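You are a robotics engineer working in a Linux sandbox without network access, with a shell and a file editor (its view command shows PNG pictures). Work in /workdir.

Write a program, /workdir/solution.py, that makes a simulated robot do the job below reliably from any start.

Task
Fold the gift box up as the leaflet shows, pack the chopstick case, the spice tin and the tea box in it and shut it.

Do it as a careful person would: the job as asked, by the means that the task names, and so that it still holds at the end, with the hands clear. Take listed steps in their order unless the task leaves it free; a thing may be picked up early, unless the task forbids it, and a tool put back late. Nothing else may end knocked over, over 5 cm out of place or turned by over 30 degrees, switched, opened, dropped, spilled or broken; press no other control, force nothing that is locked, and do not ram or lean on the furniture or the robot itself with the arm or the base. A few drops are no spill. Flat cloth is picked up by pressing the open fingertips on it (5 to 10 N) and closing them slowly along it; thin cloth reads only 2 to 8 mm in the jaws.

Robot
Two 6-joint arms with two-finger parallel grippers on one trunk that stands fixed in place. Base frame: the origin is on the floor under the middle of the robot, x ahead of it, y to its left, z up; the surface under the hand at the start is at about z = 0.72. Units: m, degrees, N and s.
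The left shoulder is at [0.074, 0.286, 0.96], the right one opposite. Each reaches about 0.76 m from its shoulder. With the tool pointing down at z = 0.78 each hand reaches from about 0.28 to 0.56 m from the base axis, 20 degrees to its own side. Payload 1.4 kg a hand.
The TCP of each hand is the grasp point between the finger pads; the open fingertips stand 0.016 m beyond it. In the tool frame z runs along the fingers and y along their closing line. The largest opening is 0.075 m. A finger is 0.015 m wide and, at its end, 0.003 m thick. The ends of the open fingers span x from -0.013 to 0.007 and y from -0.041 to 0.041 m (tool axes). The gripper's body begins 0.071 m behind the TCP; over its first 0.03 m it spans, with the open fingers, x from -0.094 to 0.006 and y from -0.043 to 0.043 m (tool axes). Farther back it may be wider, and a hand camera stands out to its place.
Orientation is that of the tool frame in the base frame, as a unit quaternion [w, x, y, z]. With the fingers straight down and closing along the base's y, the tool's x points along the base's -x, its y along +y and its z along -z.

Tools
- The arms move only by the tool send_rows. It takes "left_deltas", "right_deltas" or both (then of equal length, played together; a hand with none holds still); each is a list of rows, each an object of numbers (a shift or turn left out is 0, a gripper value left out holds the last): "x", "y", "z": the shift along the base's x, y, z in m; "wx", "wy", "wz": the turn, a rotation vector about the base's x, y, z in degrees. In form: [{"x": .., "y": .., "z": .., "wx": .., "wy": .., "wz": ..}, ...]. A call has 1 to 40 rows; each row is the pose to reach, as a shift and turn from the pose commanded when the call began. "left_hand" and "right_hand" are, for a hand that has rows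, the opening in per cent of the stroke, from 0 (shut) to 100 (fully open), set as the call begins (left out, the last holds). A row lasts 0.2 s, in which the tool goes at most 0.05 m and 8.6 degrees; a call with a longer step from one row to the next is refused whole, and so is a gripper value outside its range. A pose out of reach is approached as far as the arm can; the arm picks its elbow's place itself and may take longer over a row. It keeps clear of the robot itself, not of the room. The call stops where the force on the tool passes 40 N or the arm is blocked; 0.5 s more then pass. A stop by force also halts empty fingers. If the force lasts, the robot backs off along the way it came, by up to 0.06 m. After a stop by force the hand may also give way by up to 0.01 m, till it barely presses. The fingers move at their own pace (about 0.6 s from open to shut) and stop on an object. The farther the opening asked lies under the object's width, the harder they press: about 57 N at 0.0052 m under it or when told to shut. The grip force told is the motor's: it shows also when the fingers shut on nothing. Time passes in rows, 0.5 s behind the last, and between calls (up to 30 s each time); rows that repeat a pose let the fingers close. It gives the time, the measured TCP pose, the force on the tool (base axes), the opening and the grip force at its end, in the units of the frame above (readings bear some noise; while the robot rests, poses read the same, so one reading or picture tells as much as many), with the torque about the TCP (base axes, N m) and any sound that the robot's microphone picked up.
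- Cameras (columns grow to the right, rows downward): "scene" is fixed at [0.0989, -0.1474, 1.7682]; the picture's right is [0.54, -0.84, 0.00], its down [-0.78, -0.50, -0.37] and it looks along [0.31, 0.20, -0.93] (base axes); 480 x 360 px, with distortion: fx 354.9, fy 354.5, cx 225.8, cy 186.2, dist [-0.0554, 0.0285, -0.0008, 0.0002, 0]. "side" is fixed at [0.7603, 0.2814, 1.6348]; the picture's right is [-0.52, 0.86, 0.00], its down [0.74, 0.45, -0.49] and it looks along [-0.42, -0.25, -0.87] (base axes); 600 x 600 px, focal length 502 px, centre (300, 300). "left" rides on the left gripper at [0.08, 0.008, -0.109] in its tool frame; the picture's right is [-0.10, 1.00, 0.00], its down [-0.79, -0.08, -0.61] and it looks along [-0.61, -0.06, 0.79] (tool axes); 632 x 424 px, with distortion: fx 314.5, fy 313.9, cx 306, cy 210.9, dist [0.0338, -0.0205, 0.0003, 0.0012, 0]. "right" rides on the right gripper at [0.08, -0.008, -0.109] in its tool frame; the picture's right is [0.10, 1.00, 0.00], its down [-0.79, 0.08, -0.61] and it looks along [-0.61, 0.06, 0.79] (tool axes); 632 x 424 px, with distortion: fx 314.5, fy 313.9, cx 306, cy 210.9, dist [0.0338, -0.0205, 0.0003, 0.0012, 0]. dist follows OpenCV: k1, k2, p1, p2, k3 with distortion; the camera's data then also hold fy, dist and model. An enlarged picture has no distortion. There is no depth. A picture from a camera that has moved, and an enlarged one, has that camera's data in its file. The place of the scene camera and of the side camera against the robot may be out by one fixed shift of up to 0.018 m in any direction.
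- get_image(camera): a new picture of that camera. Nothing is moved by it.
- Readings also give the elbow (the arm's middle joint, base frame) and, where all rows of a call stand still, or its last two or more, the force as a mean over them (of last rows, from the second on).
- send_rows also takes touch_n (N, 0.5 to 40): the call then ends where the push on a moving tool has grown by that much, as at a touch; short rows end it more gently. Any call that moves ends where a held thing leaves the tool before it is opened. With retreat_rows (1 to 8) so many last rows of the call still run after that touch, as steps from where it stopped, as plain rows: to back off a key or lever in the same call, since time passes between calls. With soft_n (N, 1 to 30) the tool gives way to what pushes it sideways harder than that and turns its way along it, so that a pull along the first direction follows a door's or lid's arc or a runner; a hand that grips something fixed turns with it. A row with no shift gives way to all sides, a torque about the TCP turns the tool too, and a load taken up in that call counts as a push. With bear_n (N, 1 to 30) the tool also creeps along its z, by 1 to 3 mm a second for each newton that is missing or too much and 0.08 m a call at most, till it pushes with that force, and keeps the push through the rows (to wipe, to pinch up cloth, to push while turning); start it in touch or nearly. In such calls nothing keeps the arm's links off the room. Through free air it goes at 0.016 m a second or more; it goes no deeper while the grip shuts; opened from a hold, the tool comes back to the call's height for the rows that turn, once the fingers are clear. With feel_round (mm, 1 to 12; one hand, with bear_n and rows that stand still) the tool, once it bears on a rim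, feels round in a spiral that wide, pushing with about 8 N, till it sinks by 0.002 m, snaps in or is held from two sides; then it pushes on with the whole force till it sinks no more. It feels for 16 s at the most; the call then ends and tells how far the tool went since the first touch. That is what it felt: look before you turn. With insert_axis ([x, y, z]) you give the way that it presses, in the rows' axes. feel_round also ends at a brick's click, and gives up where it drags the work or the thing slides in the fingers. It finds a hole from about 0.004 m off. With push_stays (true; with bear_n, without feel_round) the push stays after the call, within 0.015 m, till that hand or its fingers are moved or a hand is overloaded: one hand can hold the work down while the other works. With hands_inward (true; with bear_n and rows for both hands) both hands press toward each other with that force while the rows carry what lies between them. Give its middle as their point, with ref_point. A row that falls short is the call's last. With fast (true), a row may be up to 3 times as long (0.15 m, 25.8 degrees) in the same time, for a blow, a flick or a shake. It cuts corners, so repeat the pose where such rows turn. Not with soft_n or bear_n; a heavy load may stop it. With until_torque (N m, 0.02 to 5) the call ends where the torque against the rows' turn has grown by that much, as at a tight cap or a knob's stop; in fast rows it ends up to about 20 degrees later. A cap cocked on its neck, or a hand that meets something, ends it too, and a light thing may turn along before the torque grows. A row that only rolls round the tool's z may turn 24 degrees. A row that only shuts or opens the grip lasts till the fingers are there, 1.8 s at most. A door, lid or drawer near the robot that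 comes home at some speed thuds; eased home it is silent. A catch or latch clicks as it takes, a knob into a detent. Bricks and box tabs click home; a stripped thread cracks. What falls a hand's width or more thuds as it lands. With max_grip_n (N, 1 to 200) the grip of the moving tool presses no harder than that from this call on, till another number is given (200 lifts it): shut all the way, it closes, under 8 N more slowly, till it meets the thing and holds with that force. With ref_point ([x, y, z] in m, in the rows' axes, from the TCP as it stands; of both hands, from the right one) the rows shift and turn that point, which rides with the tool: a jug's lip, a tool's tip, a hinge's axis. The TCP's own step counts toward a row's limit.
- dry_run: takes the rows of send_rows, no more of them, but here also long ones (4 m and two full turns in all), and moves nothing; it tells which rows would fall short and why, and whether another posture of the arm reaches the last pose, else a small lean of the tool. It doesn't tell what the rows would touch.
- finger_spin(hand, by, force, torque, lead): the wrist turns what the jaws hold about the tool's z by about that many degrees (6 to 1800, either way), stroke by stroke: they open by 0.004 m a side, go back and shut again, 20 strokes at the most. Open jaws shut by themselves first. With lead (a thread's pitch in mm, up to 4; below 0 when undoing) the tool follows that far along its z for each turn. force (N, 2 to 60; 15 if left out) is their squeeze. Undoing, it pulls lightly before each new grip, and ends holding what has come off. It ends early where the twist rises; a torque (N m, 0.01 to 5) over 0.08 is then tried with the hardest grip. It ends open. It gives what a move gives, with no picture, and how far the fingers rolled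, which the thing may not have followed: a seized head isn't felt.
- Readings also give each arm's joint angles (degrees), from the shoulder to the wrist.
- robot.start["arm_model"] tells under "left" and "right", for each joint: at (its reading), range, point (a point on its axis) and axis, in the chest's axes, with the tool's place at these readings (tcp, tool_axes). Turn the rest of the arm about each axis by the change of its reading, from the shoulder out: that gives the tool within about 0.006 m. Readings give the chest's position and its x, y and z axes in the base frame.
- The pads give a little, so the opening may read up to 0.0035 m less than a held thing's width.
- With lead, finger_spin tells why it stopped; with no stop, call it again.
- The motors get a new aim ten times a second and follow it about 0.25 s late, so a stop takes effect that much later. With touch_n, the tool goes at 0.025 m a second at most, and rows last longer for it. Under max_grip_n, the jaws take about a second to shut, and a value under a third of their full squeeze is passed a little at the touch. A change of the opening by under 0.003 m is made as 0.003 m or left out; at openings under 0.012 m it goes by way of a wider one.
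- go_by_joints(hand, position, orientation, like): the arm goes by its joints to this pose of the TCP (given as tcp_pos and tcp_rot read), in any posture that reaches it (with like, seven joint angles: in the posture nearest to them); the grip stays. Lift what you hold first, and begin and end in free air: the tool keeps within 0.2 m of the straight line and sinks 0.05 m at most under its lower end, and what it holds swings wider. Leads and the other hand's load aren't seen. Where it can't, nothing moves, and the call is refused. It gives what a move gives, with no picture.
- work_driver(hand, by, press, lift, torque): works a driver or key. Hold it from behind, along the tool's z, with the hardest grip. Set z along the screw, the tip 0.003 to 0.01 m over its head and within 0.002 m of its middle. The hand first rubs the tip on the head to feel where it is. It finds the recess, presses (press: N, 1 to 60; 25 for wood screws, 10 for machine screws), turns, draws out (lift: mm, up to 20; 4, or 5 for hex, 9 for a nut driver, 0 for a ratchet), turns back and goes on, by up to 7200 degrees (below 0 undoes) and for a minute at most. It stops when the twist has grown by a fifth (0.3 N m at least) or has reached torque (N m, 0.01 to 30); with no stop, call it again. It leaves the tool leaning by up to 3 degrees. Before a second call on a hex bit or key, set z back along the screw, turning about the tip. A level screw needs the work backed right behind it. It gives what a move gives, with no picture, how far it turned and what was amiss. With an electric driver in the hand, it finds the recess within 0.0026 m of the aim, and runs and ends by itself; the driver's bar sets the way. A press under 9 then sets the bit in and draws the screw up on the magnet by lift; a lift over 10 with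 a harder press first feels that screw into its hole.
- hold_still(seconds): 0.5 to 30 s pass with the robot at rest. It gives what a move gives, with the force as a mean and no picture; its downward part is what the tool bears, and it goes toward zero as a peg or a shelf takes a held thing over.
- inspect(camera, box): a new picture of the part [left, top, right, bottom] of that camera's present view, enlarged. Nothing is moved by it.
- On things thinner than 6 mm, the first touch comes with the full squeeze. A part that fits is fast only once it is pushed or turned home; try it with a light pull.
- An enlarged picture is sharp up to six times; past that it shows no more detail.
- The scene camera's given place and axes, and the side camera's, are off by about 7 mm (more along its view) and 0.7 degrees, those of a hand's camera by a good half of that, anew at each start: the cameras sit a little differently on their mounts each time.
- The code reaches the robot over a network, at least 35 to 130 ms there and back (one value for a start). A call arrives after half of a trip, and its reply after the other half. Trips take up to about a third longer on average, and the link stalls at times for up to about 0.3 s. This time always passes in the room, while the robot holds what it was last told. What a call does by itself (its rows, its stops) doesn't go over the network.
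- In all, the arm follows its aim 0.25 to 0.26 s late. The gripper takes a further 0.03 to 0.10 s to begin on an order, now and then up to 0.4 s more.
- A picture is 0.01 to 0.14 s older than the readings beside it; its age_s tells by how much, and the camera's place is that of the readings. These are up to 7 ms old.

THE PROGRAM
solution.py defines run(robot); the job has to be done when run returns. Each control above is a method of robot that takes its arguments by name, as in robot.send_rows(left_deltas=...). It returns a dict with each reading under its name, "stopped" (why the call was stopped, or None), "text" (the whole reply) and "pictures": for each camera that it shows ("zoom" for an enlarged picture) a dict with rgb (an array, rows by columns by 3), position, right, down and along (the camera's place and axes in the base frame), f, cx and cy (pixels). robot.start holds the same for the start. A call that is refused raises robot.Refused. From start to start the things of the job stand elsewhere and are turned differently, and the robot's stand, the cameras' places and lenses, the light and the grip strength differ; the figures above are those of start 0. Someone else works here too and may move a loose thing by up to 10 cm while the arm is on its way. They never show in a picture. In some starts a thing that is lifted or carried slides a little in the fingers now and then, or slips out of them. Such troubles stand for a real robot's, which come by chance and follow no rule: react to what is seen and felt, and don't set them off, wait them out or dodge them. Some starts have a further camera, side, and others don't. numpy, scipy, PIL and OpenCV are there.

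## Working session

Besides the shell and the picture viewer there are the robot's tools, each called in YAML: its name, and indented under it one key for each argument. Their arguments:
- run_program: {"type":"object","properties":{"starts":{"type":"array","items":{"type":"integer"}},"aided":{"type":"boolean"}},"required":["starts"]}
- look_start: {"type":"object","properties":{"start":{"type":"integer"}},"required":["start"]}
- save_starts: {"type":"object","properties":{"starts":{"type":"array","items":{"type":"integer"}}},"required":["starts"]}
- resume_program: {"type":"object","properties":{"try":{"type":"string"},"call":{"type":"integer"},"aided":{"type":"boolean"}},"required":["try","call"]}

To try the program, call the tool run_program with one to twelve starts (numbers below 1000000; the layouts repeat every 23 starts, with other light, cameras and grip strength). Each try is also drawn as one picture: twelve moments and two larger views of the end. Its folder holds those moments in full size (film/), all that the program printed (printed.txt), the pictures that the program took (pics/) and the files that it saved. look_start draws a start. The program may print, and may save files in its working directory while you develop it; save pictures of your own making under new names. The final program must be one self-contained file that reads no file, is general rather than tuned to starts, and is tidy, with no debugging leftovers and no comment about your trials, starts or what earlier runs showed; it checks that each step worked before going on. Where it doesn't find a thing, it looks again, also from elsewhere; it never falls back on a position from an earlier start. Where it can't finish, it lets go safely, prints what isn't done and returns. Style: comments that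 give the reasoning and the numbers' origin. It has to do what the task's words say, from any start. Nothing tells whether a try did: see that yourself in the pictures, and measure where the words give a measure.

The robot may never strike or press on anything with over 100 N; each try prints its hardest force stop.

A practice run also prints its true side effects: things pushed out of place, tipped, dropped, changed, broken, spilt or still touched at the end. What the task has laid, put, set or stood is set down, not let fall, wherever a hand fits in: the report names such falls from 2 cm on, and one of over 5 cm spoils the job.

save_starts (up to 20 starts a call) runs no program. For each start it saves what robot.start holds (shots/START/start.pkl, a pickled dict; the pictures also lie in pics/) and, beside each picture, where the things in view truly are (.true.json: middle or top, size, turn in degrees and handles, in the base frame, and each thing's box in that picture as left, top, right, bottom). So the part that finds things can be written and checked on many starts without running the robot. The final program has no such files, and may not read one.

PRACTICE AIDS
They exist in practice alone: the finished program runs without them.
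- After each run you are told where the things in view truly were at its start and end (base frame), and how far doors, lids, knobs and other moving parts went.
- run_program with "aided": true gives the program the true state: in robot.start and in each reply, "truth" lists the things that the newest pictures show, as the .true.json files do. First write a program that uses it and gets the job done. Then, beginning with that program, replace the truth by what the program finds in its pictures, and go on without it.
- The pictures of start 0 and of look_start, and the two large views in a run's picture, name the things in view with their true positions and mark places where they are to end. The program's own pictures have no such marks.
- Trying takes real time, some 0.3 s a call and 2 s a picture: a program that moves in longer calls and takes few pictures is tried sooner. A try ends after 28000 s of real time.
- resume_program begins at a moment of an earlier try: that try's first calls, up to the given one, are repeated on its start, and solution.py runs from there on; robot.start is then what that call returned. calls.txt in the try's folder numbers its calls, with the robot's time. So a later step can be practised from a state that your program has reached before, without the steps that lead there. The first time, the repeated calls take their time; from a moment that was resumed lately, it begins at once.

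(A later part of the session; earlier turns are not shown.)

```bash
cd /workdir && ls dev && wc -l dev/*.py
```

```text
a2.py
a3.py
a4.py
a5.py
a6.py
a7.py
a8.py
a9.py
b
build.sh
cal.pkl
core.py
dbg.py
e1.py
e2.py
e3.py
e4.py
e5.py
e6.py
e7.py
e8.py
geom0.py
hand0.py
kin.py
l
last
leaf.png
leaf2.png
mot0.py
off.py
ov0.png
ov1.png
overview.py
rect0.py
shape.py
sheet.py
steps.py
t.png
vis0.py
   12 dev/a2.py
   24 dev/a3.py
   30 dev/a4.py
   31 dev/a5.py
   23 dev/a6.py
   15 dev/a7.py
   17 dev/a8.py
   12 dev/a9.py
  223 dev/core.py
   62 dev/dbg.py
   25 dev/e1.py
   30 dev/e2.py
   21 dev/e3.py
   25 dev/e4.py
   19 dev/e5.py
   17 dev/e6.py
    6 dev/e7.py
   23 dev/e8.py
   31 dev/geom0.py
   13 dev/hand0.py
   67 dev/kin.py
   65 dev/mot0.py
    4 dev/off.py
   17 dev/overview.py
   17 dev/rect0.py
   35 dev/shape.py
   23 dev/sheet.py
  245 dev/steps.py
   83 dev/vis0.py
 1215 total
```

```bash
cd /workdir && cat dev/kin.py dev/shape.py
```

```text
import numpy as np, cv2, pickle
from scipy.spatial.transform import Rotation as Rot
rad, deg = np.radians, np.degrees
HANDS = ('left', 'right')
import heapq, re
from scipy.spatial import cKDTree
UP = np.array([0, 0, 1.])
class Failed(Exception): pass
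def vec(*v):
    return np.array(v + (0,) * (3 - len(v)), float)
def unit(v):
    v = np.asarray(v, float); return v / np.linalg.norm(v)
def rotm(v):
    return cv2.Rodrigues(np.asarray(v, float))[0]
def rotv(R):
    return Rot.from_matrix(R).as_rotvec()
def pose(p, R=np.eye(3)):
    T = np.eye(4); T[:3, :3] = R; T[:3, 3] = p; return T
def turn(point, axis, degrees):
    R = rotm(np.asarray(axis, float) * rad(degrees)); p = np.asarray(point, float)
    return pose(p - R @ p, R)
def inv(T):
    return pose(-T[:3, :3].T @ T[:3, 3], T[:3, :3].T)
def apply(T, p):
    return np.asarray(p, float) @ T[:3, :3].T + T[:3, 3]
def axes(z, x):
    z = unit(z); x = unit(np.asarray(x, float) - z * np.dot(x, z))
    return np.column_stack([x, np.cross(z, x), z])
def blend(A, B, t):
    return pose(A[:3, 3] + t * (B[:3, 3] - A[:3, 3]), rotm(t * rotv(B[:3, :3] @ A[:3, :3].T)) @ A[:3, :3])
def gap(A, B):
    return np.linalg.norm(A[:3, 3] - B[:3, 3]), deg(np.linalg.norm(rotv(A[:3, :3] @ B[:3, :3].T)))

class Chain:
    def __init__(self, start, hand):
        m = start['arm_model'][hand]; live = [0, 1, 3, 4, 5, 6]
        chest = np.array(start['chest position'])
        self.at = np.array(m['at'])[live]; self.range = np.array(m['range'])[live]
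        self.range[2, 0] = 18
        self.point = np.array(m['point'])[live] + chest
        self.axis = np.array([unit(m['axis'][j]) for j in live])
        U, _, V = np.linalg.svd(np.array(m['tool_axes']).T)
        self.tool = pose(m['tcp'] + chest, U @ V)
    def fk(self, q, full=False):
        T = np.eye(4); P = []; A = []
        for j in range(6):
            P.append(apply(T, self.point[j])); A.append(T[:3, :3] @ self.axis[j])
            T = T @ turn(self.point[j], self.axis[j], q[j] - self.at[j])
        T = T @ self.tool
        return (T, np.array(P), np.array(A)) if full else T
    def jac(self, q):
        T, P, A = self.fk(q, True)
        return T, np.vstack([np.cross(A, T[:3, 3] - P).T, A.T])
    def ik(self, G, q=(35, 45, 80, 50, 90, 0), zero=0):
        q = np.array(q, float); w = np.array([1, 1, 1, .2, .2, .2])
        for _ in range(60):
            T, J = self.jac(q)
            e = np.r_[G[:3, 3] - T[:3, 3], rotv(G[:3, :3] @ T[:3, :3].T)] * w
            if np.linalg.norm(e) < 2e-4: break
            J = J * w[:, None]
            d = deg(J.T @ np.linalg.solve(J @ J.T + 1e-4 * np.eye(6), e))
            pinned = np.where(d > 0, q >= self.range[:, 1] + zero, q <= self.range[:, 0] + zero)
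            if pinned.any():
                J = J * ~pinned; d = deg(J.T @ np.linalg.solve(J @ J.T + 1e-4 * np.eye(6), e))
            if abs(d).max() < 0.005: break
            q = np.clip(q + d * min(1, 25 / abs(d).max()), self.range[:, 0] + zero, self.range[:, 1] + zero)
        return q, np.linalg.norm(e)

def mirrored(half):
    return half + [(-x, y) for x, y in half[::-1] if x]
PANELS = {
    'base': (None, (0, 0), mirrored([(90.7, -56), (90.7, 56)])),
    'front wall': ('base', (0, -1), mirrored([(0, -107), (5, -108.2), (9, -111.7), (11, -117.6), (88.4, -117.6), (88.4, -56)])),
    'back wall': ('base', (0, 1), mirrored([(88.4, 56), (88.4, 117.9)])),
    'lid': ('back wall', (0, 1), mirrored([(82.6, 117.9), (82.6, 227.6)])),
    'tuck flap': ('lid', (0, 1), mirrored([(78.6, 227.6), (78.6, 261), (76.9, 269.3), (72.2, 276.4), (65, 281.1), (56.6, 282.8)]))}
for side, s in zip(HANDS, (-1, 1)):
    for name, parent, outline in (
            ('front ear', 'front wall', [(88.4, -115.8), (116, -114), (140, -100.3), (140, -63), (137, -58.7), (88.4, -58.5)]),
            ('back ear', 'back wall', [(88.4, 58.5), (137, 58.7), (140, 63), (140, 100.3), (116, 114), (88.4, 115.8)]),
            ('outer wall', 'base', [(90.7, -56.3), (152.7, -56.6), (152.7, 56.6), (90.7, 56.3)]),
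            ('wall top', side + ' outer wall', [(152.7, -53.7), (157.6, -53.7), (157.6, 53.7), (152.7, 53.7)]),
            ('inner wall', side + ' wall top', [(157.6, -53.7), (218, -50.5), (218, 50.5), (157.6, 53.7)]),
            ('lid wing', 'lid', [(82.6, 119.5), (95, 122.3), (102.8, 126.4), (109.6, 131.5), (117.5, 139.4), (131, 157), (136, 166), (136, 203), (82.6, 222)])):
        PANELS[side + ' ' + name] = (parent, (s, 0), [(s * x, y) for x, y in outline][::s])

class Box:
    def __init__(self, T, angle=None):
        self.T = T; self.angle = dict(angle or dict.fromkeys(PANELS, 0.))
    def frames(self):
        frames = {None: self.T}
        for name, (parent, out, outline) in PANELS.items():
            hinge = vec(*out) * min(np.dot(outline, out)) + .8 * UP
            frames[name] = frames[parent] @ turn(hinge / 1e3, (out[1], -out[0], 0), self.angle[name])
        return frames
    def cloud(self):
        frames = self.frames(); points = []
        for name, (_, _, outline) in PANELS.items():
            low, high = np.min(outline, 0), np.max(outline, 0)
            x, y = np.meshgrid(*[np.linspace(a, b, int((b - a) / 10) + 2) for a, b in zip(low, high)])
            points.append(apply(frames[name], np.c_[x.ravel(), y.ravel(), 0 * x.ravel()] / 1e3))
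        return np.vstack(points)
```

```bash
cd /workdir && cat dev/core.py
```

```text
TABLE = 0.72
TIP = pose([0, 0, 0.016])
STIFF = np.array([80, 80, 80, 15, 10, 10.]) * np.pi / 180
RUB = np.array([0.40, 0.62, 0.62, 0.80, 0.80, 1.0])
RUB_LOAD = np.array([0, 0.09, 0.08, 0.3, 1.1, 0])
SAG = np.array([0, -0.2, -0.12, -0.08, 0, 0])
FLEX = np.array([0, 0.065, 0.03, 0.45, 0.9, 0])
LASH = np.array([0.18, 0.09, 0.03, 0.05, 0.10, 0.11])
SWEEP = np.array([1, 1, .8, .6, .5, .75])
DOWN = axes([0, 0, -1], [-1, 0, 0])

class Arm:
    # joint zeros, base shift mm, base turn, camera shift mm, camera turn
    GUESS = np.array([0.] * 6 + [0, 0, 0, 0, -0.9, 0] + [0] * 6)
    SPREAD = np.array([1, 1, 1, 4, 3, 3] + [20, 20, 15, .4, .4, 1] + [3, 3, 4, .4, .4, .4])
    def __init__(self, start, hand):
        self.hand = hand; self.chain = Chain(start, hand); self.s = 1 if hand == 'left' else -1
        self.cal = self.GUESS.copy(); self.way = np.zeros(6); self.sights = []; self.tips = []
        self.update(start)
        self.sent = self.tcp.copy(); self.goal = self.q.copy(); self.force = np.zeros(6)
        self.mount = inv(self.tcp @ TIP) @ View(start['pictures'][hand]).T
        self.trim = np.zeros(6); self.rub = np.ones(6)
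    def update(self, r):
        w, x, y, z = r[self.hand + '_tcp_rot']
        self.tcp = pose(r[self.hand + '_tcp_pos'], Rot.from_quat([x, y, z, w]).as_matrix())
        q = np.array(r[self.hand + '_joint angles'])[[0, 1, 3, 4, 5, 6]]
        self.q = q; self.width = r[self.hand + '_grip_width']; self.felt = np.array(r[self.hand + '_ft_force'])
    def weight(self, q):
        T, P, A = self.chain.fk(q, True)
        at = np.array([P[0], (P[1] + P[2]) / 2, (P[2] + P[3]) / 2, P[4], P[5], apply(T, [-.035, 0, -.085])])
        m = np.array([0, 1.3, .9, .45, .35, .6])
        lever = np.array([m[j:] @ (at[j:] - P[j]) for j in range(6)])
        return 9.81 * (lever[:, 0] * A[:, 1] - lever[:, 1] * A[:, 0])
    def base(self, cal):
        return pose(cal[6:9] / 1e3) @ turn(self.chain.point[0], cal[9:12], 1.)
    def tip_at(self, q, way=0, cal=None, weight=None):
        cal = self.cal if cal is None else cal
        return self.base(cal) @ self.chain.fk(q + cal[:6] + FLEX * (self.weight(q) if weight is None else weight) - LASH * way) @ TIP
    @property
    def tip(self):
        return self.tip_at(self.q, self.way)
    @property
    def wanted(self):
        return self.tip_at(self.goal)
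    def eye(self, cal=None):
        cal = self.cal if cal is None else cal
        return self.mount @ pose(cal[12:15] / 1e3, rotm(rad(cal[15:18])))
    def solve(self, G, q=None):
        G = inv(self.base(self.cal)) @ G @ inv(TIP)
        q = np.array([35, 45, 80, 50, 90, 0.]) if q is None else q
        q, e = self.chain.ik(G, q + self.cal[:6], self.cal[:6])
        return q - self.cal[:6] - FLEX * self.weight(q), e
    def room(self, G, q=None):
        q, e = self.solve(G, q); r = self.chain.range
        return -1 if e > 1e-3 else min((q - r[:, 0]).min(), (r[:, 1] - q).min())
    def balls(self, q, width):
        T, P, A = self.chain.fk(q + self.cal[:6], True); base = self.base(self.cal); w = width * 500
        hand = [(x, s * y, z, r) for s in (-1, 1) for x, y, z, r in (
            (-2, w + 1, -7, 8), (-9, w + 2, -24, 14), (-8, w + 6, -48, 15), (-36, w + 6, -50, 16), (-55, w + 8, -66, 18), (-12, w + 8, -68, 18),
            (-14, 25 + w / 2, -88, 22), (-44, 25 + w / 2, -88, 22), (-74, 25 + w / 2, -88, 22))]
        hand = np.array(hand + [(-44, 0, -120, 32), (-44, 0, -160, 34), (5, 0, -138, 14), (30, 0, -138, 14), (55, 0, -138, 14), (85, 0, -132, 26)]) / 1e3
        motor = A[4] * np.sign(A[4] @ np.cross(P[4] - P[3], np.cross(UP, P[3] - P[0])))
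        links = [P[4] + .03 * motor, P[4] + .06 * motor, P[4], (P[3] + P[4]) / 2] + [P[3] + t * (P[2] - P[3]) for t in np.linspace(0, 1, 6)]
        return np.vstack([apply(base @ T @ TIP, hand[:, :3]), apply(base, links)]), np.r_[hand[:, 3], [.04] * 10]
    def calibrate(self):
        def misfit(x):
            r = [(x - self.GUESS) / self.SPREAD]; eye = self.eye(x)
            for q, way, g, T, W in self.sights:
                E = inv(T) @ self.tip_at(q, way, x, g) @ eye
                e = W @ np.r_[E[:3, 3], rotv(E[:3, :3])]
                r.append(e / (1 + e @ e / 30) ** 0.25)
            for p, ray in self.tips:
                X = apply(inv(eye), p); r.append((X[:2] / X[2] - ray[:2]) / 0.002)
            return np.concatenate(r)
        from scipy.optimize import least_squares
        s = least_squares(misfit, self.cal, method='lm', xtol=1e-4, ftol=1e-4); self.cal = s.x
        return s.fun[18:18 + 6 * len(self.sights)].reshape(-1, 6)

class Rig:
    def __init__(self, robot):
        self.robot = robot; self.arms = {h: Arm(robot.start, h) for h in HANDS}
        self.left, self.right = self.both = tuple(self.arms.values()); self.calls = 0; self.heard = []
        self.fixed = {c: p for c, p in robot.start['pictures'].items()}
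    def call(self, name, **kw):
        r = getattr(self.robot, name)(**kw); self.calls += 1
        self.heard += re.findall(r'\w+', ' '.join(re.findall(r'heard:(.*)', r['text'])))
        if 'left_tcp_pos' in r:
            for a in self.arms.values(): a.update(r)
        return r
    def move(self, paths, v=0.18, w=40, grip={}, rest=1, least=1, **kw):
        def marks(path):
            return [(m[0], np.concatenate([*m[1:], np.zeros(3)])[:6]) if isinstance(m, tuple) else (m, np.zeros(6)) for m in (path if isinstance(path, list) else [path])]
        paths = {a: [(a.wanted, a.force)] + marks(p) for a, p in paths.items()}
        n = max(2, *map(len, paths.values())); rows = {a: [] for a in paths}
        for p in paths.values(): p += [p[-1]] * (n - len(p))
        for i in range(n - 1):
            g = np.max([(*gap(p[i][0], p[i + 1][0]), np.linalg.norm(p[i][1] - p[i + 1][1])) for p in paths.values()], 0)
            k = max(least, int(np.ceil(max(g / [v, w, 25]) / 0.2)))
            for a, p in paths.items():
                (A, F), (B, G) = p[i:i + 2]
                rows[a] += [(blend(A, B, t), F + t * (G - F)) for t in np.arange(1, k + 1) / k]
        for a, Ts in rows.items():
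            stuck = a.goal.copy() if a.force.any() else a.q - LASH * a.way
            out = []
            for i, (T, F) in enumerate(Ts):
                q, e = a.solve(T, a.goal); a.goal = q
                if e > 3e-3: raise RuntimeError(('unreachable', a.hand, i, e, q))
                going = abs(q - stuck) > 0.12
                a.way = np.where(going, np.sign(q - stuck), a.way); stuck = np.where(going, q, stuck)
                aim = q + SAG + a.chain.jac(q)[1].T @ np.r_[F[:3], F[3:] + np.cross(T[:3, :3] @ TIP[:3, 3], F[:3])] / STIFF
                out.append(a.chain.fk(aim + a.way * (RUB + RUB_LOAD * abs(a.weight(q)) + LASH)))
            rows[a] = out + [out[-1]] * rest; a.force = F
        return self.play(rows, grip, **kw)
    def play(self, rows, grip, **kw):
        n = len(next(iter(rows.values()))); rows = {a: rows.get(a, [a.sent] * n) for a in self.both if a in rows or a.force.any()}
        fine = {a: [a.sent] for a in rows}
        for step in zip(*rows.values()):
            g = np.max([gap(f[-1], T) for f, T in zip(fine.values(), step)], 0)
            k = int(max(g[0] / 0.049, g[1] / 8.4)) + 1
            for f, T in zip(fine.values(), step): f += [blend(f[-1], T, (j + 1) / k) for j in range(k)]
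        i = 1
        while i < len(f):
            args = dict(kw)
            for a, f in fine.items():
                C = a.sent
                args[a.hand + '_deltas'] = [dict(zip(('x', 'y', 'z', 'wx', 'wy', 'wz'), map(float, np.r_[T[:3, 3] - C[:3, 3], deg(rotv(T[:3, :3] @ C[:3, :3].T))]))) for T in f[i:i + 40]]
                if a in grip: args[a.hand + '_hand'] = float(np.clip(grip[a] / 0.075 * 100, 0, 100))
            r = self.call('send_rows', **args)
            for a, f in fine.items(): a.sent = f[i:i + 40][-1]
            extra = [l for l in r['text'].split('\n') if not l.startswith(('time_s', 'left_', 'right_', 'chest', 'left joints allow', 'right joints allow', 'stops so far'))]
            if extra or r['stopped']: print('   !', self.calls, extra)
            if r['stopped']:
                for a in self.both: a.sent = a.tcp.copy()
                if 'held thing left' not in r['stopped']:
                    for a in self.both: a.goal = a.q.copy(); a.force = np.zeros(6)
                    raise Failed(r['stopped'])
            if 'out of reach' in r['text']: raise Failed('short')
            i += int(re.search(r'row (\d+)', r['stopped'])[1]) if r['stopped'] else 40
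        return r
    def gauge(self, a, width):
        other = self.both[a is self.left]; others, sizes = other.balls(other.q, other.width)
        things = cKDTree(self.cloud())
        def clearance(q):
            P, r = a.balls(q, width)
            bar = np.maximum(abs(P - apply(a.base(a.cal), (0, 0, .855))) - (.18, .42, .035), 0)
            return np.array([(things.query(P)[0] - r).min(), (P[:, 2] - r).min() - TABLE, (np.linalg.norm(bar, axis=1) - r).min() - .005,
                             (np.linalg.norm(P[12:, None] - others, axis=2) - r[12:, None] - sizes).min() - .02])
        return clearance
    def reach(self, a, goal, width=None, v=.2):
        clearance = self.gauge(a, max(a.width, width or 0))
        if a.room(goal) < 0: raise Failed('the %s hand cannot reach' % a.hand)
        ends = np.array([a.goal, a.solve(goal)[0]]); rng = np.random.default_rng(0)
        other = self.both[a is self.left]
        if clearance(ends[1])[3] < .01 and not other.force.any() and gap(other.wanted, park(other))[0] > .02:
            self.reach(other, park(other)); return self.reach(a, goal, width, v)
        need = np.minimum(np.minimum(*map(clearance, ends)) - .002, .018)
        stops = [pose(d * UP) @ T @ pose(-e * UP) for T in (a.wanted, goal) for d, e in ((.04, 0), (.09, 0), (0, .05), (.05, .05))]
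        nodes = [*ends] + [a.solve(T)[0] for T in stops + [park(a)]]
        for _ in range(60):
            i, j = rng.integers(11, size=2)
            nodes.append(np.clip(nodes[i] + rng.uniform() * (nodes[j] - nodes[i]) + rng.normal(0, (14, 12, 12, 20, 20, 35)), *(a.chain.range + (4, -4)).T))
        heap, seen = [(0, 0, [ends[0]])], set()
        while heap:
            cost, i, path = heapq.heappop(heap)
            if i in seen: continue
            leg = np.linspace(path[-1], nodes[i], int(abs((nodes[i] - path[-1]) * SWEEP).max() / 2) + 2)[1:]
            if not all((clearance(q) >= need).all() for q in leg[::-1]): continue
            seen.add(i); path = path + [*leg[::-3][::-1]]
            if i == 1: return self.move({a: [a.tip_at(q) for q in path[2:-1]] + [goal]}, v=v, grip={} if width is None else {a: width})
            for j, q in enumerate(nodes):
                if j not in seen: heapq.heappush(heap, (cost + np.linalg.norm((q - nodes[i]) * SWEEP) + 3 + 1e-6 * i, j, path))
        raise Failed('the %s hand finds no free way' % a.hand)
    def look(self, arm):
        r = self.call('get_image', camera=arm.hand); v = View(r['pictures'][arm.hand])
        v.T = arm.tip @ arm.eye(); keep(self, arm.hand, r)
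        return v

def park(a):
    return pose([.27, .36 * a.s, .9], DOWN)
def sight(g, a, B):
    v = g.look(a)
    T, res, ok, C, _, _ = fit_flat(v, inv(B) @ v.T, (50, 40, 25, 15, 8, 4, 3, 3)[2 * (len(a.sights) > 1):])
    if (ok & (abs(res) < 1.5)).sum() < 70: print('poor sight', ok.sum()); return
    W = np.linalg.cholesky(np.linalg.inv(C + np.diag([.0004 ** 2] * 3 + [.002 ** 2] * 3))).T
    a.sights.append((a.q.copy(), a.way.copy(), a.weight(a.q), B @ T, W))
    return a.calibrate()
def calibrate(g, B):
    g.move({a: pose([.36, .3 * a.s, .84], DOWN) for a in g.arms.values()})
    for a in g.arms.values():
        wood = -1e9
        for k in range(5):
            v = g.look(a); wood = np.maximum(wood, woodness(v))
            P = [np.array([.0055, s * (a.width / 2 + .0015), -.001]) for s in (-1, 1)]
            t = [find_tip(wood, v.project(p, a.eye()), 0) for p in P]
            if all(x is not None for x in t):
                a.tips = list(zip(P, v.rays(t))); break
            g.move({a: pose([.02, .02 * a.s, 0]) @ a.wanted})
        else: print('no tips')
    g.move({a: park(a) for a in g.arms.values()}, grip={a: 0 for a in g.arms.values()})
    c = apply(B, [0, .05, 0]); rng = np.random.default_rng(0)
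    for a in g.arms.values():
        C = []
        while len(C) < 40:
            z = unit([rng.uniform(-.4, .9), -a.s * rng.uniform(-.3, 1.1), -1]); an = rad(rng.uniform(-40, 140))
            R = axes(z, [-np.cos(an), a.s * np.sin(an), 0]); d = R @ [-.4, 0, .9]
            G = pose(c + [*rng.uniform(-.06, .06, 2), 0] - d * rng.uniform(.22, .3) - R @ [.08, 0, -.125], R)
            if d[2] < -.6 and G[2, 3] > .79 and G[1, 3] * a.s > -.1 and G[0, 3] < .48 and a.room(G) > 12: C.append((G, a.solve(G)[0]))
        pick = [min(C, key=lambda c: abs(c[1] - a.q).sum())]
        while len(pick) < 8: pick.append(max(C, key=lambda c: min(np.linalg.norm(c[1] - p[1]) for p in pick)))
        while pick:
            pick.sort(key=lambda c: -abs(c[1] - a.q).max())
            g.move({a: pick.pop()[0]}, v=.2, w=40, rest=2); e = sight(g, a, B)
        print(a.hand, 'cal', a.cal, np.linalg.norm(a.calibrate(), axis=1))
        g.move({a: park(a)}, v=.2, w=40)
def level(B, at):
    p = apply(inv(B), at); R = rotm([0, 0, np.arctan2(B[1, 0], B[0, 0])])
    return pose([*(at - R @ p)[:2], TABLE], R)
def locate(g, a):
    v = g.look(a)
    T, res, ok, C, _, _ = fit_flat(v, inv(g.B) @ v.T, (25, 15, 8, 4, 3, 3))
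    B = v.T @ inv(T); g.B = level(B, a.tip[:3, 3])
    print('locate', (ok & (abs(res) < 1.5)).sum(), g.B[:2, 3] * 1e3, deg(rotv(B[:3, :3])), 'tip z', apply(inv(B), a.tip[:3, 3])[2:] * 1e3, a.tip[2:3, 3] * 1e3 - 720)
```

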